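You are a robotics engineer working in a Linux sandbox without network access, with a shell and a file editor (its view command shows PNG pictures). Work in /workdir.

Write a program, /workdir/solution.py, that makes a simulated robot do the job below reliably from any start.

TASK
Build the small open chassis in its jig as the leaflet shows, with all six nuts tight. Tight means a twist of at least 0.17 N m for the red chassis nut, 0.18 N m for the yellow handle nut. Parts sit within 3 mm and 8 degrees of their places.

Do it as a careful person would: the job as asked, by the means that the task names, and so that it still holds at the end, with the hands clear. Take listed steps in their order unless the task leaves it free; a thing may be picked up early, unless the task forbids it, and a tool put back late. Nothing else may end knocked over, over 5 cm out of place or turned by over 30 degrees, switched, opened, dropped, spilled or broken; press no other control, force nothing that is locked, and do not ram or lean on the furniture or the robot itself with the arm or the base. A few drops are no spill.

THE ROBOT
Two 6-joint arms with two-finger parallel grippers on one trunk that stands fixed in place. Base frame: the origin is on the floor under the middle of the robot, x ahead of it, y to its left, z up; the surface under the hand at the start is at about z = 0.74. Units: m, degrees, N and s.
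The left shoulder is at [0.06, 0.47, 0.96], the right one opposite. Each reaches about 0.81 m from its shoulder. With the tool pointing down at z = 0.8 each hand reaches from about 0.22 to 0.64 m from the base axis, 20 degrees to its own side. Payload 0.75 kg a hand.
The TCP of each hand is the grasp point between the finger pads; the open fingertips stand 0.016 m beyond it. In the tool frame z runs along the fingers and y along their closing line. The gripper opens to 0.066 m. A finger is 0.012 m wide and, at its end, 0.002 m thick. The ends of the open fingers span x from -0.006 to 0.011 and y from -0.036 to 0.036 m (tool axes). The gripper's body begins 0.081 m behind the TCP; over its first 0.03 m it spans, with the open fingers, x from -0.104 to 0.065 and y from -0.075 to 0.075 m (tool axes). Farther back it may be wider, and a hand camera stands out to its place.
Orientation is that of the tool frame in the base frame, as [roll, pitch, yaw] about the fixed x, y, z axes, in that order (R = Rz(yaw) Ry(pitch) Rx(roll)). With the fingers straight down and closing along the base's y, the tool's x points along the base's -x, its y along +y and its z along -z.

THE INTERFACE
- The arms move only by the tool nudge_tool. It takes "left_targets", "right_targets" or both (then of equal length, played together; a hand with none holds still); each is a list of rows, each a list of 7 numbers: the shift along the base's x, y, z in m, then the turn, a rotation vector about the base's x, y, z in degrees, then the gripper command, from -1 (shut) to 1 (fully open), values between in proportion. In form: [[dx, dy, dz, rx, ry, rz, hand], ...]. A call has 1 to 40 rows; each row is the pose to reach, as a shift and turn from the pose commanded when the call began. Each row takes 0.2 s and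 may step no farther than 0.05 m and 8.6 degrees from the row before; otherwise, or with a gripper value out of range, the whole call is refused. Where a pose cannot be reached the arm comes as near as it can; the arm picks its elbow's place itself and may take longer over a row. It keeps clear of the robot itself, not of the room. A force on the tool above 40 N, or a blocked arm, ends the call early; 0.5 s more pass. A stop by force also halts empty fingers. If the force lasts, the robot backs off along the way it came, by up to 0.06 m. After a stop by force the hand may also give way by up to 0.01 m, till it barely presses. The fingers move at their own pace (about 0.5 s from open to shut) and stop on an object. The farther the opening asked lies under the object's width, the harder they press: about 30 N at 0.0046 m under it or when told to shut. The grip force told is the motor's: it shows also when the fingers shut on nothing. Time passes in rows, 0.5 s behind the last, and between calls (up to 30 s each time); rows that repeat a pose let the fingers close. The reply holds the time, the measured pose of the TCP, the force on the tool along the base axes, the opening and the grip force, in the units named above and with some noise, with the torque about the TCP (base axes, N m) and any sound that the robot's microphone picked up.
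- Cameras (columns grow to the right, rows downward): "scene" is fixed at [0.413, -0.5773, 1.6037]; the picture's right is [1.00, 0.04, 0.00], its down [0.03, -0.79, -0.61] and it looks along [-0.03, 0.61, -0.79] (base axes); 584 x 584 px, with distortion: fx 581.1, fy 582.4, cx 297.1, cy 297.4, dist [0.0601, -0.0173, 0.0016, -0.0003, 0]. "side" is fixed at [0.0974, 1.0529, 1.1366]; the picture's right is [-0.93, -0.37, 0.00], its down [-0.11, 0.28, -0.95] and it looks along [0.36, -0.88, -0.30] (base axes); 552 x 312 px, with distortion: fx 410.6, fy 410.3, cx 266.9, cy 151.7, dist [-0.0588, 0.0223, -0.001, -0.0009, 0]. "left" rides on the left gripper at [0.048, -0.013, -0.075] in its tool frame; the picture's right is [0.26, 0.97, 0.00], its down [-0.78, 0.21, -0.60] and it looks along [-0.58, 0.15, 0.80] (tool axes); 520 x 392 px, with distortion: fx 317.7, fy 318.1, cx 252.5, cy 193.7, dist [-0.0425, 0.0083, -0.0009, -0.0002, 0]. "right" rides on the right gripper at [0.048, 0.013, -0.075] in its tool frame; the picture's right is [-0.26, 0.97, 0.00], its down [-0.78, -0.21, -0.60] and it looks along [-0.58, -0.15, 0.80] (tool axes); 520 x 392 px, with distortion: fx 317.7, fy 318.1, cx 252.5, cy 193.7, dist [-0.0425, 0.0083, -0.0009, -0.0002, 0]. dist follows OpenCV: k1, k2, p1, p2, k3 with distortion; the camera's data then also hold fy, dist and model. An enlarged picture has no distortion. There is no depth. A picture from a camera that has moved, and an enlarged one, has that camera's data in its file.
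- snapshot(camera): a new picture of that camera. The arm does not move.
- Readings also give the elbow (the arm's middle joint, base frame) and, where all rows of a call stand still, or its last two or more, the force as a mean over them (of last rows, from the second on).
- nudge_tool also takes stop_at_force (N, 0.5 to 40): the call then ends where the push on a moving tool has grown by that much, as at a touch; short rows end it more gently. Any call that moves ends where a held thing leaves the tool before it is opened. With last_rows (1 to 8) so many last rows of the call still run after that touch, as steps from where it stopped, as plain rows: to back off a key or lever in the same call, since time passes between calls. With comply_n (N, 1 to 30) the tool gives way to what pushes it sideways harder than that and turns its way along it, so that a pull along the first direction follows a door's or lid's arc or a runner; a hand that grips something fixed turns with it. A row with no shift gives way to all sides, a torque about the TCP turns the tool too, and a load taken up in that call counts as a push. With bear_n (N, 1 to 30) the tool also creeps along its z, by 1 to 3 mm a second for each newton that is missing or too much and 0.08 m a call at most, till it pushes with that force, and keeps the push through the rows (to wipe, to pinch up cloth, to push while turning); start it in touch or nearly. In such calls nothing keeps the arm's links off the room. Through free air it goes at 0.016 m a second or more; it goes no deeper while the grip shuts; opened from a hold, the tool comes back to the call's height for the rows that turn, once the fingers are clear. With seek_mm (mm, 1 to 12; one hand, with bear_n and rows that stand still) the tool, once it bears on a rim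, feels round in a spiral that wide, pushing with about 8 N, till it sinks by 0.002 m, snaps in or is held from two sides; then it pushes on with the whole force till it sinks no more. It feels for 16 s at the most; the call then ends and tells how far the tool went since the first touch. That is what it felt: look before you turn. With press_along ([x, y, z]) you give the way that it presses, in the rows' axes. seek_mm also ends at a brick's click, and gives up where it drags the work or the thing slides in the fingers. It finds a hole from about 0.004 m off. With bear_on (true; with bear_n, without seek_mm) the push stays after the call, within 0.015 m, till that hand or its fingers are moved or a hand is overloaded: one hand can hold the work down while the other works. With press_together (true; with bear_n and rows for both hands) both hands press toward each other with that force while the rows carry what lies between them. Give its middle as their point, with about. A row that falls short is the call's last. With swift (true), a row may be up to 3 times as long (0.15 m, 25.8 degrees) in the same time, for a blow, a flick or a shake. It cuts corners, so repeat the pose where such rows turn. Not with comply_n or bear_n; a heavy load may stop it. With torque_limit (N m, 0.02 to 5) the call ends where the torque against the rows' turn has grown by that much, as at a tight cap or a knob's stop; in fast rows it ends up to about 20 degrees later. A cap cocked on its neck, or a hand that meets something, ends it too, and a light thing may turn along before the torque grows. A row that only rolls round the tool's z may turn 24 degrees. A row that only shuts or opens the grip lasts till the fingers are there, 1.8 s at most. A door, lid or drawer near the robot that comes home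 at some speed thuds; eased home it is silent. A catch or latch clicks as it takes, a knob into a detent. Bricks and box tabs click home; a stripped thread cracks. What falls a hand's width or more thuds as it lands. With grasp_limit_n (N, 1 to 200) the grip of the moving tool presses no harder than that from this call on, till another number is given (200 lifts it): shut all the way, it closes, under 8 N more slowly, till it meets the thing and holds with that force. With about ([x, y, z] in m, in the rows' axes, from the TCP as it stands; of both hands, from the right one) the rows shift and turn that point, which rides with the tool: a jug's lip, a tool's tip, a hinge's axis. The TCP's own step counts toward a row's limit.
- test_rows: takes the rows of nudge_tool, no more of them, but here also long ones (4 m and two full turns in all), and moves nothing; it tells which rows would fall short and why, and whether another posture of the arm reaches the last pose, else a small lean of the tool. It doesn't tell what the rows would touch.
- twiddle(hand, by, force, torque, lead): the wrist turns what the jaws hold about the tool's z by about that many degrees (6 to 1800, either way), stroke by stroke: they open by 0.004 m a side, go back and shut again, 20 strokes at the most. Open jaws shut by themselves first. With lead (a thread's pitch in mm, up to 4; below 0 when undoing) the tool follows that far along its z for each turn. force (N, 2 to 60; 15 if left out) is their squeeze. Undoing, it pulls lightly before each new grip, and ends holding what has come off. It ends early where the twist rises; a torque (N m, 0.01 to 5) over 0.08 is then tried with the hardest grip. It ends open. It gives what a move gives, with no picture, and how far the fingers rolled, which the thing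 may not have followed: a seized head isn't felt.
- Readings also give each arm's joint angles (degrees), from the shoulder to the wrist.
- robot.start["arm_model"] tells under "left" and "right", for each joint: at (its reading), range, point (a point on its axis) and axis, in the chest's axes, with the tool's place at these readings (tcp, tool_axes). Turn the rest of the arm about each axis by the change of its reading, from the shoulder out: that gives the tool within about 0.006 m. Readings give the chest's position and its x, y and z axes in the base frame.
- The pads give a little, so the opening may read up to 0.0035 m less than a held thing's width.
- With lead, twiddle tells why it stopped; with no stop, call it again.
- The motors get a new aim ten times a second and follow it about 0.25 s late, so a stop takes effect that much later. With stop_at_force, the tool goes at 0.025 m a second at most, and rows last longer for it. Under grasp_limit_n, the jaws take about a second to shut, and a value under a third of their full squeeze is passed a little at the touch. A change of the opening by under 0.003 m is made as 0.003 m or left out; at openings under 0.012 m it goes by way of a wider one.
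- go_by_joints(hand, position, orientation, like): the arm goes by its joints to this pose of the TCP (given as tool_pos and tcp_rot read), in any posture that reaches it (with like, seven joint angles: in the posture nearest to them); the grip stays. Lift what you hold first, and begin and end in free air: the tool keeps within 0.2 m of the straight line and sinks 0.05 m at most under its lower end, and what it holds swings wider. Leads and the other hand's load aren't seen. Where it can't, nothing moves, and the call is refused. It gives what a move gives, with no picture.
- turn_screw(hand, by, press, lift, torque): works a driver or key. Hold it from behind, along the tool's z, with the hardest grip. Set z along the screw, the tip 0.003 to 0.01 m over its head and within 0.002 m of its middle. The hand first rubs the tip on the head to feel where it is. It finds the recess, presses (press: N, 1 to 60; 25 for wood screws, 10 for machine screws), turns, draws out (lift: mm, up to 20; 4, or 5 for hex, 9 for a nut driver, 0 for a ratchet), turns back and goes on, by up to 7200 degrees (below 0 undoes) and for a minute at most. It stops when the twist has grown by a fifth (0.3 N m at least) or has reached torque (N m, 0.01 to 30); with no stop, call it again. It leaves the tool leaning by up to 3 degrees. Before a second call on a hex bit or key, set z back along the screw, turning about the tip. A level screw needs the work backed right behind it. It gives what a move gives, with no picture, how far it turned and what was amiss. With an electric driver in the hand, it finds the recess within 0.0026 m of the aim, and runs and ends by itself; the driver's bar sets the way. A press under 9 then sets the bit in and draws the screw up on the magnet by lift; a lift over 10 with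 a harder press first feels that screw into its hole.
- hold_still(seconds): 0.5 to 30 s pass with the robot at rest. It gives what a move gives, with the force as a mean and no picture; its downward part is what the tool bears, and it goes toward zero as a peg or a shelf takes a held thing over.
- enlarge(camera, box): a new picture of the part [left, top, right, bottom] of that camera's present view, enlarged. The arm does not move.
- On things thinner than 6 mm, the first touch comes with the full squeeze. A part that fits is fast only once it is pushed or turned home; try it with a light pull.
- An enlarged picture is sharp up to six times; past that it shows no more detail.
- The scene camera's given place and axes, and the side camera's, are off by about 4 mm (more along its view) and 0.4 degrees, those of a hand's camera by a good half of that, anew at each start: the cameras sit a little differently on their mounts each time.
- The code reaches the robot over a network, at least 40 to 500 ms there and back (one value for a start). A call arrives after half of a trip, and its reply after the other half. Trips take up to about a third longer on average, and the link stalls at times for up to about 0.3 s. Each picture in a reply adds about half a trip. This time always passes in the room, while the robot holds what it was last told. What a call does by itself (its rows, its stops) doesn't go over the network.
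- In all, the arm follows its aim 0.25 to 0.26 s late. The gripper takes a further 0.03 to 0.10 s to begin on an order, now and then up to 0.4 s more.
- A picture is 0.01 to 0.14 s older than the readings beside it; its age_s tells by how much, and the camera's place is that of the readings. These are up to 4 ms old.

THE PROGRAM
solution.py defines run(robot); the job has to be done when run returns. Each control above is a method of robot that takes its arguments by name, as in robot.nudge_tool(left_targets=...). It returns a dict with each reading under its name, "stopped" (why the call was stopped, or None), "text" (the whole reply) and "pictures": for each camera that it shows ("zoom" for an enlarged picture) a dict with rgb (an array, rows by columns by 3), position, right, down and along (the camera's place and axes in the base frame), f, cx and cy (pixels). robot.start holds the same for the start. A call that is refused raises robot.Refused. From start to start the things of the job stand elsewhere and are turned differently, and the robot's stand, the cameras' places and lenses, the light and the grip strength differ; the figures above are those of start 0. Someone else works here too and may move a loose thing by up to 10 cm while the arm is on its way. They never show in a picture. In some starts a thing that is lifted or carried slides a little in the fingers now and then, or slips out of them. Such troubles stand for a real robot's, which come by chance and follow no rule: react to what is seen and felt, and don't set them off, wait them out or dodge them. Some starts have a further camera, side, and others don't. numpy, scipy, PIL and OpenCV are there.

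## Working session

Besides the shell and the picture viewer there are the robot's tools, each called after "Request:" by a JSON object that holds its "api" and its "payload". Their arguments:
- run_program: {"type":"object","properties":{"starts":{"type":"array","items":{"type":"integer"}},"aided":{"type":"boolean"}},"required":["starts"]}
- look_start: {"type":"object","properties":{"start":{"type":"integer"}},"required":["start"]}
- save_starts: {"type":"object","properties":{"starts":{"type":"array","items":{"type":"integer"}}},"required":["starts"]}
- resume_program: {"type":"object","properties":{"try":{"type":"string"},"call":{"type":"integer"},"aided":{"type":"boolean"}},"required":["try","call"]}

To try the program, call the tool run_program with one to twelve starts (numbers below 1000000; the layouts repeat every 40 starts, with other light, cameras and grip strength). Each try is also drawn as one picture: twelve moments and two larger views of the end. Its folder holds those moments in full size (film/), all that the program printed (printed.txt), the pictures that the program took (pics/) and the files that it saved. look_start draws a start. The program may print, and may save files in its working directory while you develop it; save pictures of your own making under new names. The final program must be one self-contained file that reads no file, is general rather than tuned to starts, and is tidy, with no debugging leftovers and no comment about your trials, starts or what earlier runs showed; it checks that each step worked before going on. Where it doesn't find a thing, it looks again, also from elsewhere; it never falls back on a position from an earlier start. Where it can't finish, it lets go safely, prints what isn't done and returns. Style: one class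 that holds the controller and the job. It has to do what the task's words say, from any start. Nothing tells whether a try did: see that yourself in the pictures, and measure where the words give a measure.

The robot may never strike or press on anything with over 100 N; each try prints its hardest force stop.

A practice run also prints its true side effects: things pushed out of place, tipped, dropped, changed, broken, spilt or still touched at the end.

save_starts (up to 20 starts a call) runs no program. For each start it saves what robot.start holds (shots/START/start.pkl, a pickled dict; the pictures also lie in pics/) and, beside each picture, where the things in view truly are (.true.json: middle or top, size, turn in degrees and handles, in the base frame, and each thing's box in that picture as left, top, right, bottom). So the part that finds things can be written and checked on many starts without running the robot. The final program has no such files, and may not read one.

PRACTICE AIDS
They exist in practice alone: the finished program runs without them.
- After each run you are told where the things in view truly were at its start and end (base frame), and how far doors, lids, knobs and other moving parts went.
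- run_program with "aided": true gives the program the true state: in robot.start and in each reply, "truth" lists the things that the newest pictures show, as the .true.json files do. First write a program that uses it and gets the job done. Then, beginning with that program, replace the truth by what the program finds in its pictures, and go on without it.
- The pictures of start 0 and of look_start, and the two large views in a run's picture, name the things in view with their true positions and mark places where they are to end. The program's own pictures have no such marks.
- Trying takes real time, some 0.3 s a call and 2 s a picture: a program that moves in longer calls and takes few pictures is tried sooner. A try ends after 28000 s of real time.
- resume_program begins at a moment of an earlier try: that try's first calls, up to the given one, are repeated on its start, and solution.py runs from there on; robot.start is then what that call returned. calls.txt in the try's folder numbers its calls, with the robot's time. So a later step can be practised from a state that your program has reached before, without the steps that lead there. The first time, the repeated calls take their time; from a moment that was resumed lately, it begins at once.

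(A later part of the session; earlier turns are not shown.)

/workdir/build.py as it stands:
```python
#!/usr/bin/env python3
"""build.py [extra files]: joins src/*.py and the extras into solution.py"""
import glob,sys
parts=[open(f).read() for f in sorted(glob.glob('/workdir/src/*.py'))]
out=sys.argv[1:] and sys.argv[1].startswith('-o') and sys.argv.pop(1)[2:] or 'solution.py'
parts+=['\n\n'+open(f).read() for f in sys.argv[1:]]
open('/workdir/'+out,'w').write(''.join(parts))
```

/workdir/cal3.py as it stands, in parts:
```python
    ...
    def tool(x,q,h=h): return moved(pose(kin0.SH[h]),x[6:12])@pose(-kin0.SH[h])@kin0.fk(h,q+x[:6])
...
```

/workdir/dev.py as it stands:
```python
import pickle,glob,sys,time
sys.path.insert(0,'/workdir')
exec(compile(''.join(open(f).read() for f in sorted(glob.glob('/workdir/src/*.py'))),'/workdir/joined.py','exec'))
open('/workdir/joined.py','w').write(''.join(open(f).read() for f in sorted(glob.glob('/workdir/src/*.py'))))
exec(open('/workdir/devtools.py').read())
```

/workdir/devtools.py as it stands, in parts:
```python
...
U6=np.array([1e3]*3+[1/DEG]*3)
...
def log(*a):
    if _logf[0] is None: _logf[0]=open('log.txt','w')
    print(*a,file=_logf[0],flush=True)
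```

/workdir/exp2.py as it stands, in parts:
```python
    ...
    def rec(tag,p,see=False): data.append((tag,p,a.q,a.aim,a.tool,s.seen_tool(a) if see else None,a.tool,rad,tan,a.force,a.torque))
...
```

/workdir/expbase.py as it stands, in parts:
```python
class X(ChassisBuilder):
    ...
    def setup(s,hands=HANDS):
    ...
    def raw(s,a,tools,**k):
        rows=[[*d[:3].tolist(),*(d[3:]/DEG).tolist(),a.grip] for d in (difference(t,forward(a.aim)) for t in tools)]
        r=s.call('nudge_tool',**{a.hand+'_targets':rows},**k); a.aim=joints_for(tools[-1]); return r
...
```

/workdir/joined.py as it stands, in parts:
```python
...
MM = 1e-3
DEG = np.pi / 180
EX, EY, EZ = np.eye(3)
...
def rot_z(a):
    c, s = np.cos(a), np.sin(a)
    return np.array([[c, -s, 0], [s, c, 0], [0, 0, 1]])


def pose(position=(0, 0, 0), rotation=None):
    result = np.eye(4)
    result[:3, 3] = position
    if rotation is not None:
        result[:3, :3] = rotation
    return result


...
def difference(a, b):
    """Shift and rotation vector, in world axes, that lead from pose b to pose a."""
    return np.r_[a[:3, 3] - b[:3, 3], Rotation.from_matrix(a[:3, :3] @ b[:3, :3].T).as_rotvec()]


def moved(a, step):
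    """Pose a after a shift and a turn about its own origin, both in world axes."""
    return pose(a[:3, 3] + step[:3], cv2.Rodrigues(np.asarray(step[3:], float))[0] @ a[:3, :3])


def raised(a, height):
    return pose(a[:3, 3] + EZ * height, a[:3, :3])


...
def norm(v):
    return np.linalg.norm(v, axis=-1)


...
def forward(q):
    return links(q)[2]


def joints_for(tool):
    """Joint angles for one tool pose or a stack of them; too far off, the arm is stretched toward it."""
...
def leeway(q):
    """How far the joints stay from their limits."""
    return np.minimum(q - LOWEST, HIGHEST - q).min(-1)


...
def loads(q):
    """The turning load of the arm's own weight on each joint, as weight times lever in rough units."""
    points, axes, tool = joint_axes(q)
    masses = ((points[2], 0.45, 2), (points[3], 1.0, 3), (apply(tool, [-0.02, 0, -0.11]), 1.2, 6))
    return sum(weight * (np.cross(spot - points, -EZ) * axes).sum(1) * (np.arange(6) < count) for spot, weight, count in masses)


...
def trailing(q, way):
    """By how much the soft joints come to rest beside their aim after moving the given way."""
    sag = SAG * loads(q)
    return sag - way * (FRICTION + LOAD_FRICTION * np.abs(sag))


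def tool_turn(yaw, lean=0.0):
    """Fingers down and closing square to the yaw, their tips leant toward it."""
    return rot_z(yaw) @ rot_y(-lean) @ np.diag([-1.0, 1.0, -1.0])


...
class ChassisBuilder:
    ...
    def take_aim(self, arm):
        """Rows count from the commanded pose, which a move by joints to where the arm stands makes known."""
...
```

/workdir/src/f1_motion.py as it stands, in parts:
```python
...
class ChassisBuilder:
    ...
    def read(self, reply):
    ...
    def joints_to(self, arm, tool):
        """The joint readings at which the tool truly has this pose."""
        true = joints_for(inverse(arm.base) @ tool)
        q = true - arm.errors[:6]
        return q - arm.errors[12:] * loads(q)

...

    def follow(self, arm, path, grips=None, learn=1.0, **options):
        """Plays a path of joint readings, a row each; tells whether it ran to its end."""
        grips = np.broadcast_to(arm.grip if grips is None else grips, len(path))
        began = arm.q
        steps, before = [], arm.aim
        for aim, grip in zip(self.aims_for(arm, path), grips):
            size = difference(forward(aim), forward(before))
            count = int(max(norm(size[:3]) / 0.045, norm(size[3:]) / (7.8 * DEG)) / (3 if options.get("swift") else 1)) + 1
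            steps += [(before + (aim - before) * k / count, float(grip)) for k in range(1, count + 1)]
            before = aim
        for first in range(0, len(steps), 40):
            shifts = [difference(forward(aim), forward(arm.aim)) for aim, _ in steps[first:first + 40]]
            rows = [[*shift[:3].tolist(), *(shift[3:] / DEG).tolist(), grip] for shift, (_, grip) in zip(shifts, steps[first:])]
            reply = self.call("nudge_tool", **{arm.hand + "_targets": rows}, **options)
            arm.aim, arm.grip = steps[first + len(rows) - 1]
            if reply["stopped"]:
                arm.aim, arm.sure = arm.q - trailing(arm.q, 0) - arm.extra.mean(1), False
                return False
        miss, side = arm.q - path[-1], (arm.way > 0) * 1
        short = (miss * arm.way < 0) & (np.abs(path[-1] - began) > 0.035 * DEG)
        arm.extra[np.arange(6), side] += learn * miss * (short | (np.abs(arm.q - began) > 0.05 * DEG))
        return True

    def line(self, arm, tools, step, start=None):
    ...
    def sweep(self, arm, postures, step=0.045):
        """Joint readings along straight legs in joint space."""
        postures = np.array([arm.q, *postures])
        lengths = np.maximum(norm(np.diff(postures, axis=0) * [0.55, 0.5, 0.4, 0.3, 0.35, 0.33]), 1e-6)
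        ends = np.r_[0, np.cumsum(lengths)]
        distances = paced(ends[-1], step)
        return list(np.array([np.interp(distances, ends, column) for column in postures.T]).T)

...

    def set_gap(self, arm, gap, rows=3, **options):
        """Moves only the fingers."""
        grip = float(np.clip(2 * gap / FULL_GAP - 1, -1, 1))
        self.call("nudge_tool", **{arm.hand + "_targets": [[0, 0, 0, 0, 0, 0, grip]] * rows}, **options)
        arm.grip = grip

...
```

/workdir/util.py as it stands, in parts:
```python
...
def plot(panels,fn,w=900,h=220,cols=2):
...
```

Request:
{"api": "run_program", "payload": {"starts": [0,2]}}

```text
start 0: the program ran to its end; ended at 200 s after 174 calls; force stops 0; side effects: none; picture: runs/010_start0/film.png
truly, at the start (base frame, m): chassis foot middle [0.298, 0.329, 0.773], turned -86.0 degrees; chassis foot middle [0.303, 0.027, 0.773], turned 134.0 degrees; chassis foot middle [0.352, 0.258, 0.773], turned -58.0 degrees; chassis foot middle [0.533, -0.024, 0.773], turned -162.0 degrees; long black rail middle [0.429, 0.329, 0.755], turned 1.0 degrees; black cross rail middle [0.496, 0.438, 0.791], turned 13.0 degrees; silver upright middle [0.319, 0.455, 0.77], turned -45.0 degrees; blue board carrier middle [0.495, -0.078, 0.748], turned 0.0 degrees; long black rail middle [0.461, 0.377, 0.755], turned 2.0 degrees; black cross rail middle [0.55, 0.542, 0.791], turned -21.0 degrees; silver upright middle [0.625, 0.405, 0.77], turned 64.0 degrees; blue board carrier middle [0.561, -0.189, 0.748], turned -16.0 degrees; orange carrying handle middle [0.379, -0.033, 0.758], turned 5.0 degrees; red chassis nut middle [0.315, -0.109, 0.747], turned -87.0 degrees; red chassis nut middle [0.641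, -0.127, 0.747], turned 156.0 degrees; red chassis nut middle [0.386, -0.107, 0.747], turned 89.0 degrees
truly, at the end (base frame, m): chassis foot middle [0.298, 0.329, 0.773], turned -86.0 degrees; chassis foot middle [0.303, 0.027, 0.773], turned 134.0 degrees; chassis foot middle [0.352, 0.258, 0.773], turned -58.0 degrees; chassis foot middle [0.533, -0.024, 0.773], turned -162.0 degrees; long black rail middle [0.429, 0.329, 0.755], turned 1.0 degrees; black cross rail middle [0.496, 0.438, 0.791], turned 13.0 degrees; silver upright middle [0.319, 0.455, 0.77], turned -45.0 degrees; blue board carrier middle [0.495, -0.078, 0.748], turned 0.0 degrees; long black rail middle [0.461, 0.377, 0.755], turned 2.0 degrees; black cross rail middle [0.55, 0.542, 0.791], turned -21.0 degrees; silver upright middle [0.625, 0.405, 0.77], turned 64.0 degrees; blue board carrier middle [0.561, -0.189, 0.748], turned -16.0 degrees; orange carrying handle middle [0.379, -0.033, 0.758], turned 5.0 degrees; red chassis nut middle [0.315, -0.109, 0.747], turned -87.0 degrees; red chassis nut middle [0.641, -0.127, 0.747], turned 156.0 degrees; red chassis nut middle [0.386, -0.107, 0.747], turned 89.0 degrees

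start 2: the program ran to its end; ended at 344 s after 129 calls; force stops 0; side effects: none; picture: runs/010_start2/film.png
truly, at the start (base frame, m): chassis foot middle [0.298, 0.116, 0.773], turned 171.0 degrees; chassis foot middle [0.306, 0.06, 0.773], turned -136.0 degrees; chassis foot middle [0.326, -0.166, 0.773], turned -121.0 degrees; chassis foot middle [0.417, -0.292, 0.773], turned 110.0 degrees; long black rail middle [0.435, 0.182, 0.755], turned 1.0 degrees; black cross rail middle [0.496, 0.301, 0.791], turned -4.0 degrees; silver upright middle [0.697, 0.244, 0.77], turned -151.0 degrees; blue board carrier middle [0.503, -0.221, 0.748], turned -7.0 degrees; long black rail middle [0.501, 0.237, 0.755], turned -8.0 degrees; black cross rail middle [0.523, 0.372, 0.791], turned -15.0 degrees; silver upright middle [0.408, 0.139, 0.77], turned -28.0 degrees; blue board carrier middle [0.537, -0.299, 0.748], turned 0.0 degrees; orange carrying handle middle [0.471, -0.154, 0.758], turned 1.0 degrees; red chassis nut middle [0.354, -0.284, 0.747], turned 84.0 degrees; red chassis nut middle [0.402, -0.401, 0.747], turned -35.0 degrees; red chassis nut middle [0.53, -0.341, 0.747], turned -8.0 degrees
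truly, at the end (base frame, m): chassis foot middle [0.298, 0.116, 0.773], turned 171.0 degrees; chassis foot middle [0.306, 0.06, 0.773], turned -136.0 degrees; chassis foot middle [0.326, -0.166, 0.773], turned -121.0 degrees; chassis foot middle [0.417, -0.292, 0.773], turned 110.0 degrees; long black rail middle [0.435, 0.182, 0.755], turned 1.0 degrees; black cross rail middle [0.496, 0.301, 0.791], turned -4.0 degrees; silver upright middle [0.697, 0.244, 0.77], turned -151.0 degrees; blue board carrier middle [0.503, -0.221, 0.748], turned -7.0 degrees; long black rail middle [0.501, 0.237, 0.755], turned -8.0 degrees; black cross rail middle [0.523, 0.372, 0.791], turned -15.0 degrees; silver upright middle [0.408, 0.139, 0.77], turned -28.0 degrees; blue board carrier middle [0.537, -0.299, 0.748], turned 0.0 degrees; orange carrying handle middle [0.471, -0.154, 0.758], turned 1.0 degrees; red chassis nut middle [0.354, -0.284, 0.747], turned 84.0 degrees; red chassis nut middle [0.402, -0.401, 0.747], turned -35.0 degrees; red chassis nut middle [0.53, -0.341, 0.747], turned -8.0 degrees
```

```bash
cd /workdir && cat > lag5.py <<'E'
from dev import *
D=pickle.load(open('runs/010_start0/rec.pkl','rb')); rad,tan=D[0][7:9]; B=np.array([rad,tan,EZ])
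cmd=np.array([B@d[1] for d in D])*1e3; rd=np.array([B@d[6][:3,3] for d in D])*1e3; sn=np.array([B@d[5][:3,3] for d in D])*1e3
o=rd.mean(0); print('seen-read',(sn-rd).mean(0),(sn-rd).std(0), 'rot',np.array([difference(d[5],d[6])[3:]/DEG for d in D]).std(0), 'late',np.array([difference(d[4],d[6])[:3]*1e3 for d in D]).std(0))
plot([(n+' cmd red, read green, seen blue',[cmd[:,k]-cmd[:,k].mean(),rd[:,k]-o[k],sn[:,k]-sn[:,k].mean()]) for k,n in enumerate(('rad','tan','up'))]+[('seen-read',list((sn-rd-(sn-rd).mean(0)).T))],'pics/m1.png',w=1300,h=260,cols=1)
D=pickle.load(open('runs/010_start2/rec.pkl','rb')); rad,tan=D[0][7:9]; B=np.array([rad,tan,EZ])
for tag in dict.fromkeys(d[0] for d in D):
    E=np.array([B@(forward(d[2])-forward(d[3]))[:3,3] for d in D if d[0]==tag])*1e3; Q=np.array([d[2]-d[3] for d in D if d[0]==tag])/DEG
    print(tag,E[1:].mean(0),E[1:].std(0),Q[1:].mean(0),Q[1:].std(0))
E
python3 lag5.py
```

```text
seen-read [ 0.01 -0.02 -0.31] [0.11 0.14 0.14] rot [0.02 0.05 0.03] late [0.13 0.13 0.15]
tan1_0.004 [-4.28 -1.23 -8.95] [0.74 0.55 0.75] [-0.07  0.73  0.21 -0.18  0.34  0.14] [0.05 0.06 0.22 0.04 0.13 0.05]
tan3_0.004 [-3.78 -1.92 -9.18] [0.15 0.57 0.08] [-0.13  0.8   0.13 -0.2   0.27  0.05] [0.05 0.01 0.02 0.03 0.04 0.07]
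tan8_0.004 [-4.07 -1.86 -9.68] [0.22 0.71 0.12] [-0.13  0.82  0.18 -0.18  0.25  0.07] [0.07 0.01 0.03 0.03 0.06 0.07]
tan3_0.012 [ -4.83  -1.3  -10.35] [0.53 0.68 0.73] [-0.08  0.81  0.32 -0.14  0.25  0.09] [0.07 0.01 0.14 0.02 0.12 0.07]
down2 [-2.77 -0.01 -5.37] [1.01 0.12 1.34] [ 0.03  0.39  0.21 -0.08  0.17 -0.05] [0.01 0.15 0.38 0.04 0.27 0.06]
down5 [-2.66 -0.29 -5.4 ] [0.36 0.07 1.11] [-0.01  0.41  0.18 -0.06  0.17 -0.07] [0.01 0.18 0.18 0.01 0.13 0.04]
down12 [-2.54 -0.28 -5.51] [0.47 0.07 0.69] [-0.01  0.47  0.08 -0.05  0.25 -0.11] [0.01 0.08 0.16 0.01 0.14 0.03]
dither8 [ -4.25   0.15 -10.68] [0.59 0.82 1.2 ] [ 0.01  0.93  0.15  0.03  0.25 -0.14] [0.08 0.04 0.24 0.13 0.26 0.21]
dither16 [ -4.13  -0.17 -10.7 ] [0.61 0.85 0.9 ] [-0.04  1.01 -0.    0.1   0.41 -0.15] [0.07 0.02 0.21 0.12 0.21 0.14]
```

View /workdir/pics/m1.png

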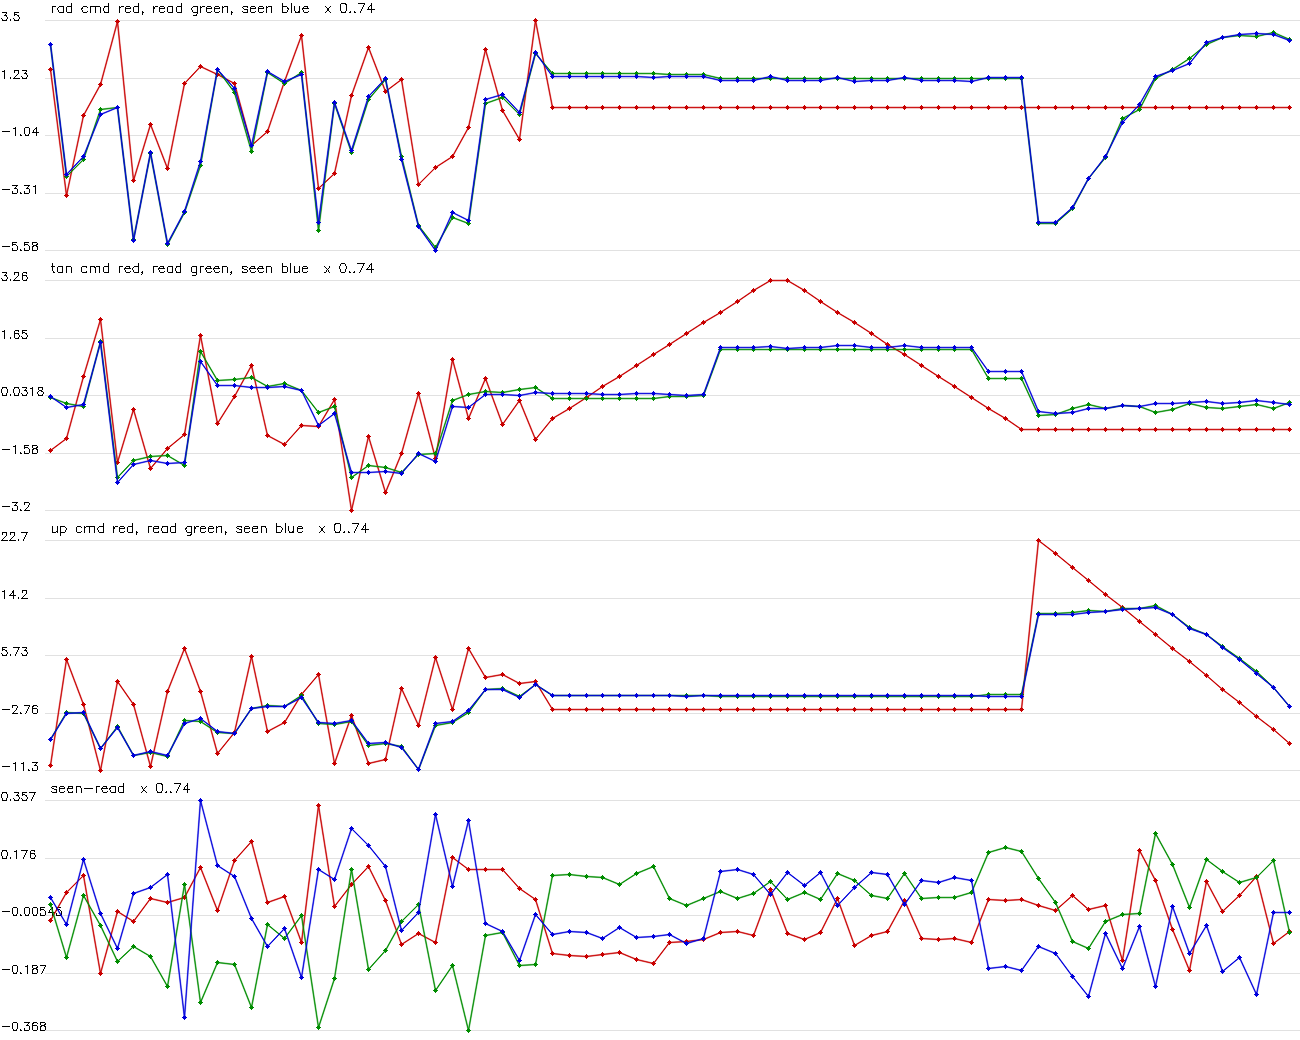

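```bash
cd /workdir && cat > lag6.py <<'E'
from dev import *
D=pickle.load(open('runs/010_start2/rec.pkl','rb'))
pan=[]
for j,tags in ((0,['tan1_0.004','tan3_0.004','tan8_0.004','tan3_0.012']),(0,['dither8','dither16']),(1,['down2','down5','down12']),(2,['down2','down5','down12']),(4,['down2','down5','down12']),(5,['tan1_0.004','tan3_0.004','tan8_0.004','tan3_0.012'])):
    S=[]
    for t in tags:
        a=np.array([d[3][j] for d in D if d[0]==t])/DEG; q=np.array([d[2][j] for d in D if d[0]==t])/DEG; o=np.argsort(a); S.append((a[o],q[o]-D[0][3][j]/DEG))
    pan.append((f'j{j} read vs aim '+' '.join(tags),S))
plot(pan,'pics/m1.png',w=700,h=380)
E
python3 lag6.py
```

```text
(no output)
```

View /workdir/pics/m1.png

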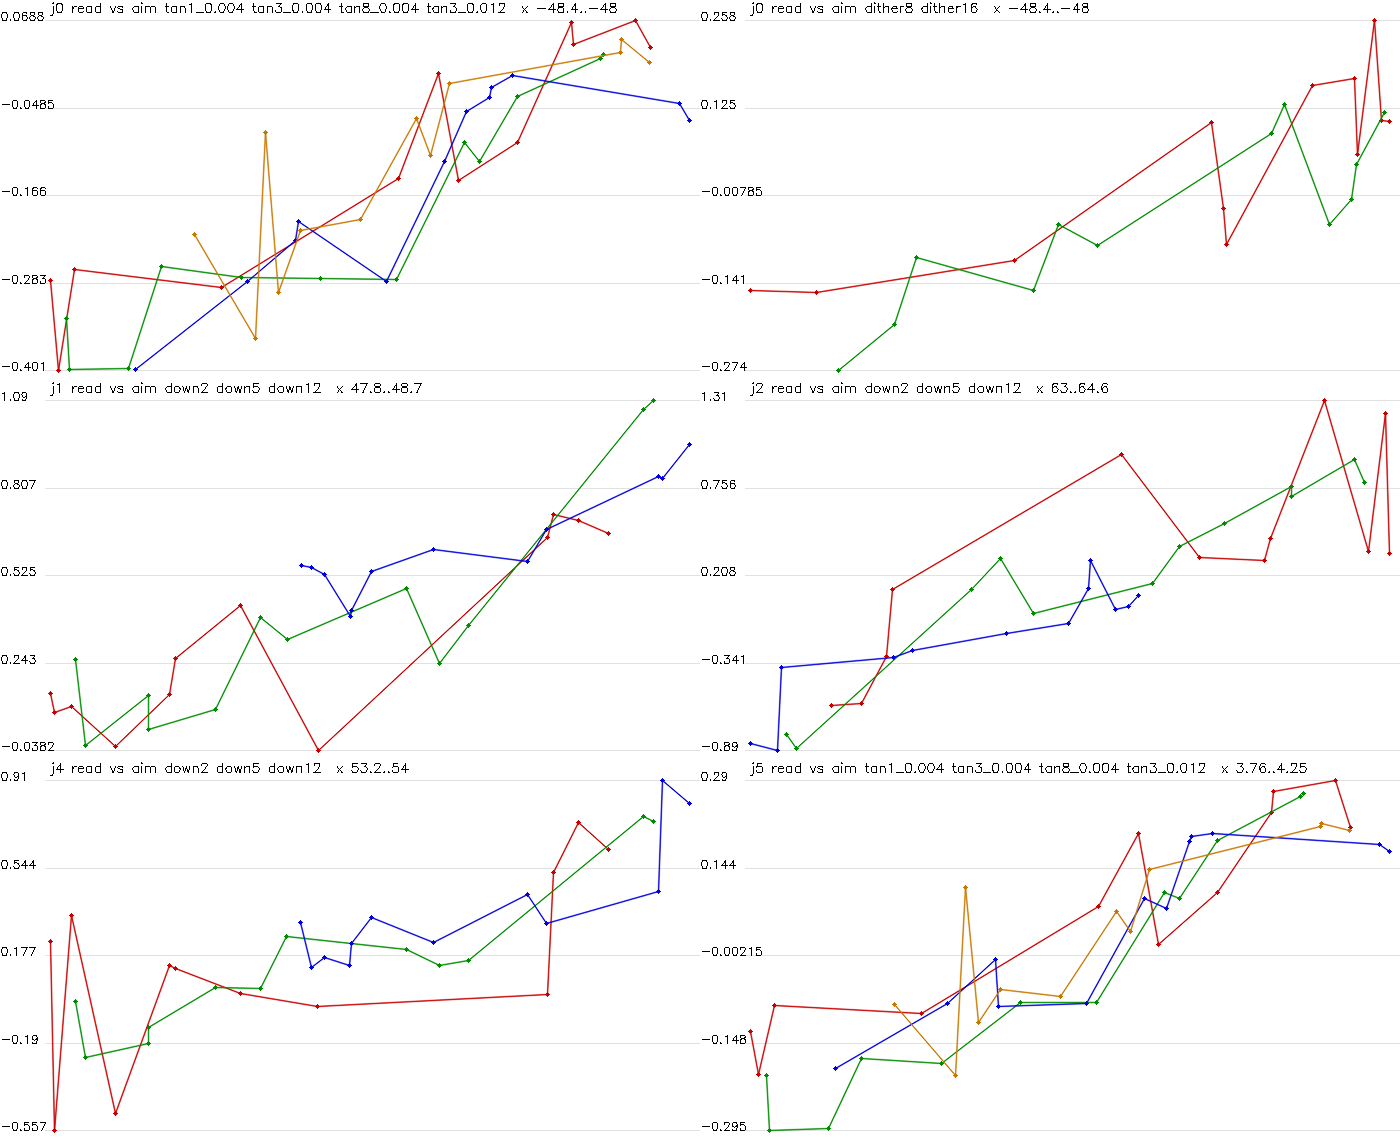

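```bash
cd /workdir && python3 - <<'E'
s=open('src/f1_motion.py').read()
s=s.replace('''        miss, side = arm.q - path[-1], (arm.way > 0) * 1
        short = (miss * arm.way < 0) & (np.abs(path[-1] - began) > 0.035 * DEG)
        arm.extra[np.arange(6), side] += learn * miss * (short | (np.abs(arm.q - began) > 0.05 * DEG))
        return True
''','''        arm.extra[np.arange(6), (arm.way > 0) * 1] += learn * (arm.q - path[-1]) * (np.abs(arm.q - began) > DEG)
        return True
''').replace("def follow(self, arm, path, grips=None, learn=1.0, **options)","def follow(self, arm, path, grips=None, learn=0.0, **options)")
s=s.replace('''    def set_gap(''','''    def land(self, arm, tool, back=8 * MM):
        """Comes down onto a pose with every joint dragging the way it will go on, which makes the move repeatable.
        The arm stops anywhere within a millimetre along its way; the rest of the miss is learnt."""
        q = self.joints_to(arm, tool)
        down = q - self.joints_to(arm, raised(tool, back))
        run_up = np.where(down < 0, -1, 1) * np.maximum(np.abs(down), 0.4 * DEG)
        done = self.follow(arm, [q - run_up] * 2 + [q - down * share for share in (0.75, 0.5, 0.25, 0, 0)])
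        if done:
            high = arm.tool[2, 3] - tool[2, 3]
            arm.extra[np.arange(6), (arm.way > 0) * 1] += arm.q - q + down / back * np.clip(0.7 * high, -MM, MM)
        return done

    def set_gap(''')
open('src/f1_motion.py','w').write(s)
E
cat > exp3.py <<'E'
def run(robot):
    s=X(robot); s.setup(['left']); a=s.arms['left']; rng=np.random.default_rng(0); data=[]
    for n in range(24):
        while True:
            r=rng.uniform(0.3,0.70); az=rng.uniform(-50,0)*DEG
            T=pose([0.06+r*np.cos(az),0.47+r*np.sin(az),rng.uniform(0.89,0.93)],tool_turn(az+rng.uniform(-1,1),rng.uniform(0,30)*DEG))
            if abs(T[1,3]-s.jig.pose[1,3])<0.1 and abs(T[0,3]-0.47)<0.07: T[2,3]-=0.07
            if leeway(s.joints_to(a,raised(T,-0.03)))>1*DEG and T[0,3]<0.53: break
        s.follow(a,s.sweep(a,[s.joints_to(a,raised(s.arms['left'].tool,0.07)),s.joints_to(a,raised(T,0.07)),s.joints_to(a,raised(T,0.01))]))
        out=[]
        for k in range(4):
            T=moved(T,rng.normal(size=6)*np.r_[[1*MM]*3,[0.3*DEG]*3])
            s.land(a,T); out.append(difference(a.tool,T)*U6); data.append((k,a.q,a.aim,a.way,s.joints_to(a,T),out[-1]))
        for k,(z0,z1,m) in enumerate(((0,4,3),(4,10,3),(10,25,5))):
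            s.follow(a,[s.joints_to(a,raised(T,-z*MM)) for z in np.linspace(z0,z1,m+1)[1:]]); out.append(difference(a.tool,raised(T,-z1*MM))*U6); data.append((4+k,a.q,a.aim,a.way,s.joints_to(a,T),out[-1]))
        log(n,round(r,2),a.q/DEG,'\n',np.array(out).T)
    pickle.dump(data,open('lag.pkl','wb'))
E
python3 build.py devtools.py expbase.py exp3.py
```

```text
(no output)
```

Request:
{"api": "run_program", "payload": {"starts": [0,2]}}

```text
start 0: the program ran to its end; ended at 530 s after 215 calls; force stops 0; side effects: none; picture: runs/011_start0/film.png
truly, at the start (base frame, m): chassis foot middle [0.298, 0.329, 0.773], turned -86.0 degrees; chassis foot middle [0.303, 0.027, 0.773], turned 134.0 degrees; chassis foot middle [0.352, 0.258, 0.773], turned -58.0 degrees; chassis foot middle [0.533, -0.024, 0.773], turned -162.0 degrees; long black rail middle [0.429, 0.329, 0.755], turned 1.0 degrees; black cross rail middle [0.496, 0.438, 0.791], turned 13.0 degrees; silver upright middle [0.319, 0.455, 0.77], turned -45.0 degrees; blue board carrier middle [0.495, -0.078, 0.748], turned 0.0 degrees; long black rail middle [0.461, 0.377, 0.755], turned 2.0 degrees; black cross rail middle [0.55, 0.542, 0.791], turned -21.0 degrees; silver upright middle [0.625, 0.405, 0.77], turned 64.0 degrees; blue board carrier middle [0.561, -0.189, 0.748], turned -16.0 degrees; orange carrying handle middle [0.379, -0.033, 0.758], turned 5.0 degrees; red chassis nut middle [0.315, -0.109, 0.747], turned -87.0 degrees; red chassis nut middle [0.641, -0.127, 0.747], turned 156.0 degrees; red chassis nut middle [0.386, -0.107, 0.747], turned 89.0 degrees
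truly, at the end (base frame, m): chassis foot middle [0.298, 0.329, 0.773], turned -86.0 degrees; chassis foot middle [0.303, 0.027, 0.773], turned 134.0 degrees; chassis foot middle [0.352, 0.258, 0.773], turned -58.0 degrees; chassis foot middle [0.533, -0.024, 0.773], turned -162.0 degrees; long black rail middle [0.429, 0.329, 0.755], turned 1.0 degrees; black cross rail middle [0.496, 0.438, 0.791], turned 13.0 degrees; silver upright middle [0.319, 0.455, 0.77], turned -45.0 degrees; blue board carrier middle [0.495, -0.078, 0.748], turned 0.0 degrees; long black rail middle [0.461, 0.377, 0.755], turned 2.0 degrees; black cross rail middle [0.55, 0.542, 0.791], turned -21.0 degrees; silver upright middle [0.625, 0.405, 0.77], turned 64.0 degrees; blue board carrier middle [0.561, -0.189, 0.748], turned -16.0 degrees; orange carrying handle middle [0.379, -0.033, 0.758], turned 5.0 degrees; red chassis nut middle [0.315, -0.109, 0.747], turned -87.0 degrees; red chassis nut middle [0.641, -0.127, 0.747], turned 156.0 degrees; red chassis nut middle [0.386, -0.107, 0.747], turned 89.0 degrees

start 2: the program ran to its end; ended at 471 s after 211 calls; force stops 0; side effects: none; picture: runs/011_start2/film.png
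truly, at the start (base frame, m): chassis foot middle [0.298, 0.116, 0.773], turned 171.0 degrees; chassis foot middle [0.306, 0.06, 0.773], turned -136.0 degrees; chassis foot middle [0.326, -0.166, 0.773], turned -121.0 degrees; chassis foot middle [0.417, -0.292, 0.773], turned 110.0 degrees; long black rail middle [0.435, 0.182, 0.755], turned 1.0 degrees; black cross rail middle [0.496, 0.301, 0.791], turned -4.0 degrees; silver upright middle [0.697, 0.244, 0.77], turned -151.0 degrees; blue board carrier middle [0.503, -0.221, 0.748], turned -7.0 degrees; long black rail middle [0.501, 0.237, 0.755], turned -8.0 degrees; black cross rail middle [0.523, 0.372, 0.791], turned -15.0 degrees; silver upright middle [0.408, 0.139, 0.77], turned -28.0 degrees; blue board carrier middle [0.537, -0.299, 0.748], turned 0.0 degrees; orange carrying handle middle [0.471, -0.154, 0.758], turned 1.0 degrees; red chassis nut middle [0.354, -0.284, 0.747], turned 84.0 degrees; red chassis nut middle [0.402, -0.401, 0.747], turned -35.0 degrees; red chassis nut middle [0.53, -0.341, 0.747], turned -8.0 degrees
truly, at the end (base frame, m): chassis foot middle [0.298, 0.116, 0.773], turned 171.0 degrees; chassis foot middle [0.306, 0.06, 0.773], turned -136.0 degrees; chassis foot middle [0.326, -0.166, 0.773], turned -121.0 degrees; chassis foot middle [0.417, -0.292, 0.773], turned 110.0 degrees; long black rail middle [0.435, 0.182, 0.755], turned 1.0 degrees; black cross rail middle [0.496, 0.301, 0.791], turned -4.0 degrees; silver upright middle [0.697, 0.244, 0.77], turned -151.0 degrees; blue board carrier middle [0.503, -0.221, 0.748], turned -7.0 degrees; long black rail middle [0.501, 0.237, 0.755], turned -8.0 degrees; black cross rail middle [0.523, 0.372, 0.791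], turned -15.0 degrees; silver upright middle [0.408, 0.139, 0.77], turned -28.0 degrees; blue board carrier middle [0.537, -0.299, 0.748], turned 0.0 degrees; orange carrying handle middle [0.471, -0.154, 0.758], turned 1.0 degrees; red chassis nut middle [0.354, -0.284, 0.747], turned 84.0 degrees; red chassis nut middle [0.402, -0.401, 0.747], turned -35.0 degrees; red chassis nut middle [0.53, -0.341, 0.747], turned -8.0 degrees
```

```bash
cd /workdir && cat > lag3.py <<'E'
from dev import *
run=sys.argv[1]
D=sum((pickle.load(open(f,'rb')) for f in glob.glob(f'runs/{run}_start*/lag.pkl')),[])
k,q,aim,way,tg,out=[np.array(x) for x in zip(*D)]
for i in range(7): print(i,'rms',np.sqrt((out[k==i]**2).mean(0)),'lat pct',np.percentile(norm(out[k==i][:,:2]),[50,80,95,100]),'z',out[k==i][:,2].mean().round(2))
lag=(q-aim)/DEG; L=np.array([loads(x) for x in q]); pan=[]
for j in range(6):
    m=k<4; A=np.c_[L[m,j],-way[m,j],-way[m,j]*np.abs(L[m,j])]
    x=np.linalg.solve(A.T@A+1e-4*np.eye(3),A.T@lag[m,j]); print(j,m.sum(),x,np.std(lag[m,j]-A@x).round(3))
    pan.append((f'j{j} lag vs load',[(np.sort(L[mm,j]),lag[mm,j][np.argsort(L[mm,j])]) for mm in (m&(way[:,j]>0),m&(way[:,j]<0)) if mm.any()]))
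plot(pan,'pics/m1.png',w=700,h=300)
E
python3 lag3.py 011
```

```text
0 rms [0.8  0.95 1.05 0.17 0.2  0.27] lat pct [0.97 1.49 2.16 2.51] z 0.36
1 rms [0.63 0.81 0.91 0.18 0.21 0.16] lat pct [0.75 1.29 1.77 1.96] z 0.15
2 rms [0.86 0.89 1.46 0.18 0.2  0.18] lat pct [0.83 1.64 2.25 3.06] z -0.2
3 rms [0.77 0.85 1.02 0.16 0.21 0.16] lat pct [0.92 1.49 1.84 2.  ] z -0.07
4 rms [0.59 0.73 0.93 0.16 0.2  0.18] lat pct [0.78 1.21 1.58 1.92] z -0.19
5 rms [0.64 0.75 0.98 0.13 0.14 0.21] lat pct [0.82 1.24 1.63 2.08] z 0.24
6 rms [0.78 0.93 1.6  0.15 0.16 0.23] lat pct [1.16 1.45 1.96 2.35] z 0.16
0 192 [0.   0.14 0.  ] 0.122
1 192 [0.86 0.2  0.36] 0.175
2 192 [ 0.42  0.54 -0.42] 0.264
3 192 [ 6.44  0.13 -1.8 ] 0.217
4 192 [1.73 0.17 1.73] 0.215
5 192 [  6.96   0.23 -36.33] 0.261
```

View /workdir/pics/m1.png

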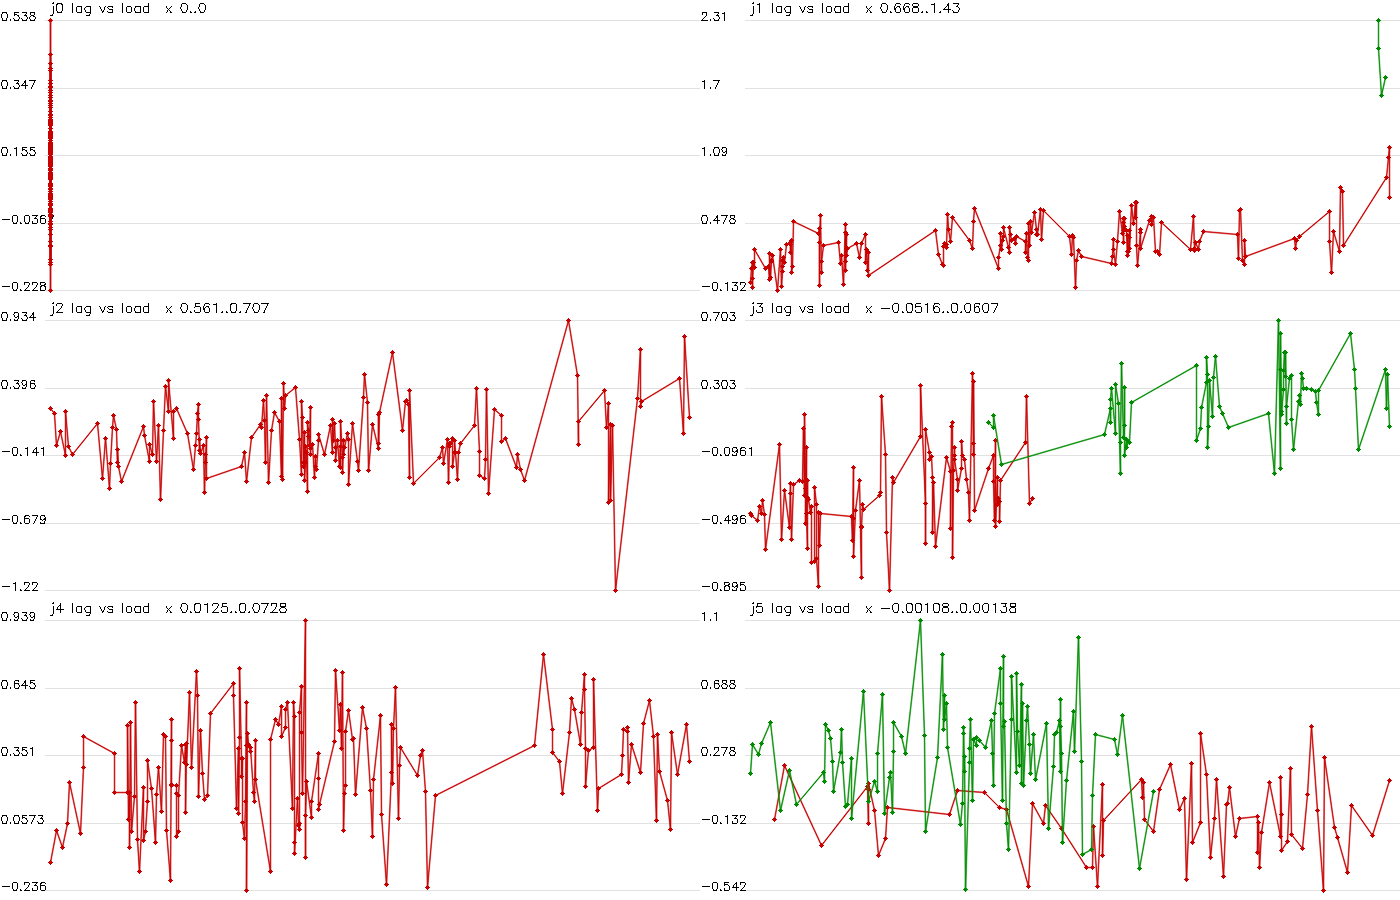

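```bash
cd /workdir && cat > exp4.py <<'E'
def run(robot):
    s=X(robot); a=s.arms['left']; rng=np.random.default_rng(0); data=[]
    s.take_aim(a); az=-40*DEG; rad,tan=rot_z(az)[:,0],rot_z(az)[:,1]
    T=pose([0.42,0.17,0.92],tool_turn(az,10*DEG)); s.follow(a,s.sweep(a,[s.joints_to(a,T)])); C=forward(a.q-trailing(a.q,0))
    at=lambda p,w=(0,0,0):moved(C,np.r_[p,w])
    def go(tag,ps):
        r=s.raw(a,[at(*p) if isinstance(p,tuple) else at(p) for p in ps]); data.append((tag,ps[-1],a.q,a.aim,r.get('left_mean force',r['left_force']),a.torque,rad,tan))
    s.raw(a,[forward(joints_for(C)+np.array([.6,1.5,1,1,1,1])*DEG*(-1)**(k//2)*(1-k/24)) for k in range(25)])
    O=np.zeros(3)
    if robot.start['left_tool_pos'][1]>0.3:
        for i in range(8): go('same',[O]*6)
        for v in list(range(1,12))+list(range(10,-12,-1))+list(range(-10,1)): go('rad',[rad*v*0.0001]*6)
        for v in list(range(1,12))+list(range(10,-12,-1))+list(range(-10,1)): go('up',[EZ*v*0.0004]*6)
    else:
        for i in range(20): go('flick',[EZ*0.004*(-1)**i]+[O]*6)
        for i in range(20): go('flickslow',[EZ*0.001*k for k in (4,4,3,2,1)]+[O]*6)
        for i in range(20): go('spin',[(O,EZ*2*DEG)]+[O]*6)
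        for i in range(20): go('tan',[tan*0.004]+[O]*6)
    pickle.dump(data,open('rec.pkl','wb'))
E
python3 build.py devtools.py expbase.py exp4.py
```

```text
(no output)
```

Request:
{"api": "run_program", "payload": {"starts": [0,2]}}

```text
start 0: the program ran to its end; ended at 203 s after 99 calls; force stops 0; side effects: none; picture: runs/012_start0/film.png
truly, at the start (base frame, m): chassis foot middle [0.298, 0.329, 0.773], turned -86.0 degrees; chassis foot middle [0.303, 0.027, 0.773], turned 134.0 degrees; chassis foot middle [0.352, 0.258, 0.773], turned -58.0 degrees; chassis foot middle [0.533, -0.024, 0.773], turned -162.0 degrees; long black rail middle [0.429, 0.329, 0.755], turned 1.0 degrees; black cross rail middle [0.496, 0.438, 0.791], turned 13.0 degrees; silver upright middle [0.319, 0.455, 0.77], turned -45.0 degrees; blue board carrier middle [0.495, -0.078, 0.748], turned 0.0 degrees; long black rail middle [0.461, 0.377, 0.755], turned 2.0 degrees; black cross rail middle [0.55, 0.542, 0.791], turned -21.0 degrees; silver upright middle [0.625, 0.405, 0.77], turned 64.0 degrees; blue board carrier middle [0.561, -0.189, 0.748], turned -16.0 degrees; orange carrying handle middle [0.379, -0.033, 0.758], turned 5.0 degrees; red chassis nut middle [0.315, -0.109, 0.747], turned -87.0 degrees; red chassis nut middle [0.641, -0.127, 0.747], turned 156.0 degrees; red chassis nut middle [0.386, -0.107, 0.747], turned 89.0 degrees
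truly, at the end (base frame, m): chassis foot middle [0.298, 0.329, 0.773], turned -86.0 degrees; chassis foot middle [0.303, 0.027, 0.773], turned 134.0 degrees; chassis foot middle [0.352, 0.258, 0.773], turned -58.0 degrees; chassis foot middle [0.533, -0.024, 0.773], turned -162.0 degrees; long black rail middle [0.429, 0.329, 0.755], turned 1.0 degrees; black cross rail middle [0.496, 0.438, 0.791], turned 13.0 degrees; silver upright middle [0.319, 0.455, 0.77], turned -45.0 degrees; blue board carrier middle [0.495, -0.078, 0.748], turned 0.0 degrees; long black rail middle [0.461, 0.377, 0.755], turned 2.0 degrees; black cross rail middle [0.55, 0.542, 0.791], turned -21.0 degrees; silver upright middle [0.625, 0.405, 0.77], turned 64.0 degrees; blue board carrier middle [0.561, -0.189, 0.748], turned -16.0 degrees; orange carrying handle middle [0.379, -0.033, 0.758], turned 5.0 degrees; red chassis nut middle [0.315, -0.109, 0.747], turned -87.0 degrees; red chassis nut middle [0.641, -0.127, 0.747], turned 156.0 degrees; red chassis nut middle [0.386, -0.107, 0.747], turned 89.0 degrees

start 2: the program ran to its end; ended at 185 s after 83 calls; force stops 0; side effects: none; picture: runs/012_start2/film.png
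truly, at the start (base frame, m): chassis foot middle [0.298, 0.116, 0.773], turned 171.0 degrees; chassis foot middle [0.306, 0.06, 0.773], turned -136.0 degrees; chassis foot middle [0.326, -0.166, 0.773], turned -121.0 degrees; chassis foot middle [0.417, -0.292, 0.773], turned 110.0 degrees; long black rail middle [0.435, 0.182, 0.755], turned 1.0 degrees; black cross rail middle [0.496, 0.301, 0.791], turned -4.0 degrees; silver upright middle [0.697, 0.244, 0.77], turned -151.0 degrees; blue board carrier middle [0.503, -0.221, 0.748], turned -7.0 degrees; long black rail middle [0.501, 0.237, 0.755], turned -8.0 degrees; black cross rail middle [0.523, 0.372, 0.791], turned -15.0 degrees; silver upright middle [0.408, 0.139, 0.77], turned -28.0 degrees; blue board carrier middle [0.537, -0.299, 0.748], turned 0.0 degrees; orange carrying handle middle [0.471, -0.154, 0.758], turned 1.0 degrees; red chassis nut middle [0.354, -0.284, 0.747], turned 84.0 degrees; red chassis nut middle [0.402, -0.401, 0.747], turned -35.0 degrees; red chassis nut middle [0.53, -0.341, 0.747], turned -8.0 degrees
truly, at the end (base frame, m): chassis foot middle [0.298, 0.116, 0.773], turned 171.0 degrees; chassis foot middle [0.306, 0.06, 0.773], turned -136.0 degrees; chassis foot middle [0.326, -0.166, 0.773], turned -121.0 degrees; chassis foot middle [0.417, -0.292, 0.773], turned 110.0 degrees; long black rail middle [0.435, 0.182, 0.755], turned 1.0 degrees; black cross rail middle [0.496, 0.301, 0.791], turned -4.0 degrees; silver upright middle [0.697, 0.244, 0.77], turned -151.0 degrees; blue board carrier middle [0.503, -0.221, 0.748], turned -7.0 degrees; long black rail middle [0.501, 0.237, 0.755], turned -8.0 degrees; black cross rail middle [0.523, 0.372, 0.791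], turned -15.0 degrees; silver upright middle [0.408, 0.139, 0.77], turned -28.0 degrees; blue board carrier middle [0.537, -0.299, 0.748], turned 0.0 degrees; orange carrying handle middle [0.471, -0.154, 0.758], turned 1.0 degrees; red chassis nut middle [0.354, -0.284, 0.747], turned 84.0 degrees; red chassis nut middle [0.402, -0.401, 0.747], turned -35.0 degrees; red chassis nut middle [0.53, -0.341, 0.747], turned -8.0 degrees
```

```bash
cd /workdir && cat > lag5.py <<'E'
from dev import *
pan=[]
for st in (0,2):
    D=pickle.load(open(f'runs/012_start{st}/rec.pkl','rb')); rad,tan=D[0][6:8]; B=np.array([rad,tan,EZ])
    cmd=np.array([B@(d[1]) for d in D])*1e3; rd=np.array([B@forward(d[2])[:3,3] for d in D])*1e3; F=np.array([B@d[4] for d in D]); Tq=np.array([B@d[5] for d in D])
    pan+=[('cmd',list(cmd.T)),('read',list((rd-rd[0]).T)),('force',list(F.T)),('torque',list(Tq.T))]
plot([pan[i] for i in (0,4,1,5,2,6,3,7)],'pics/m1.png',w=900,h=280,cols=2)
E
python3 lag5.py
```

```text
(no output)
```

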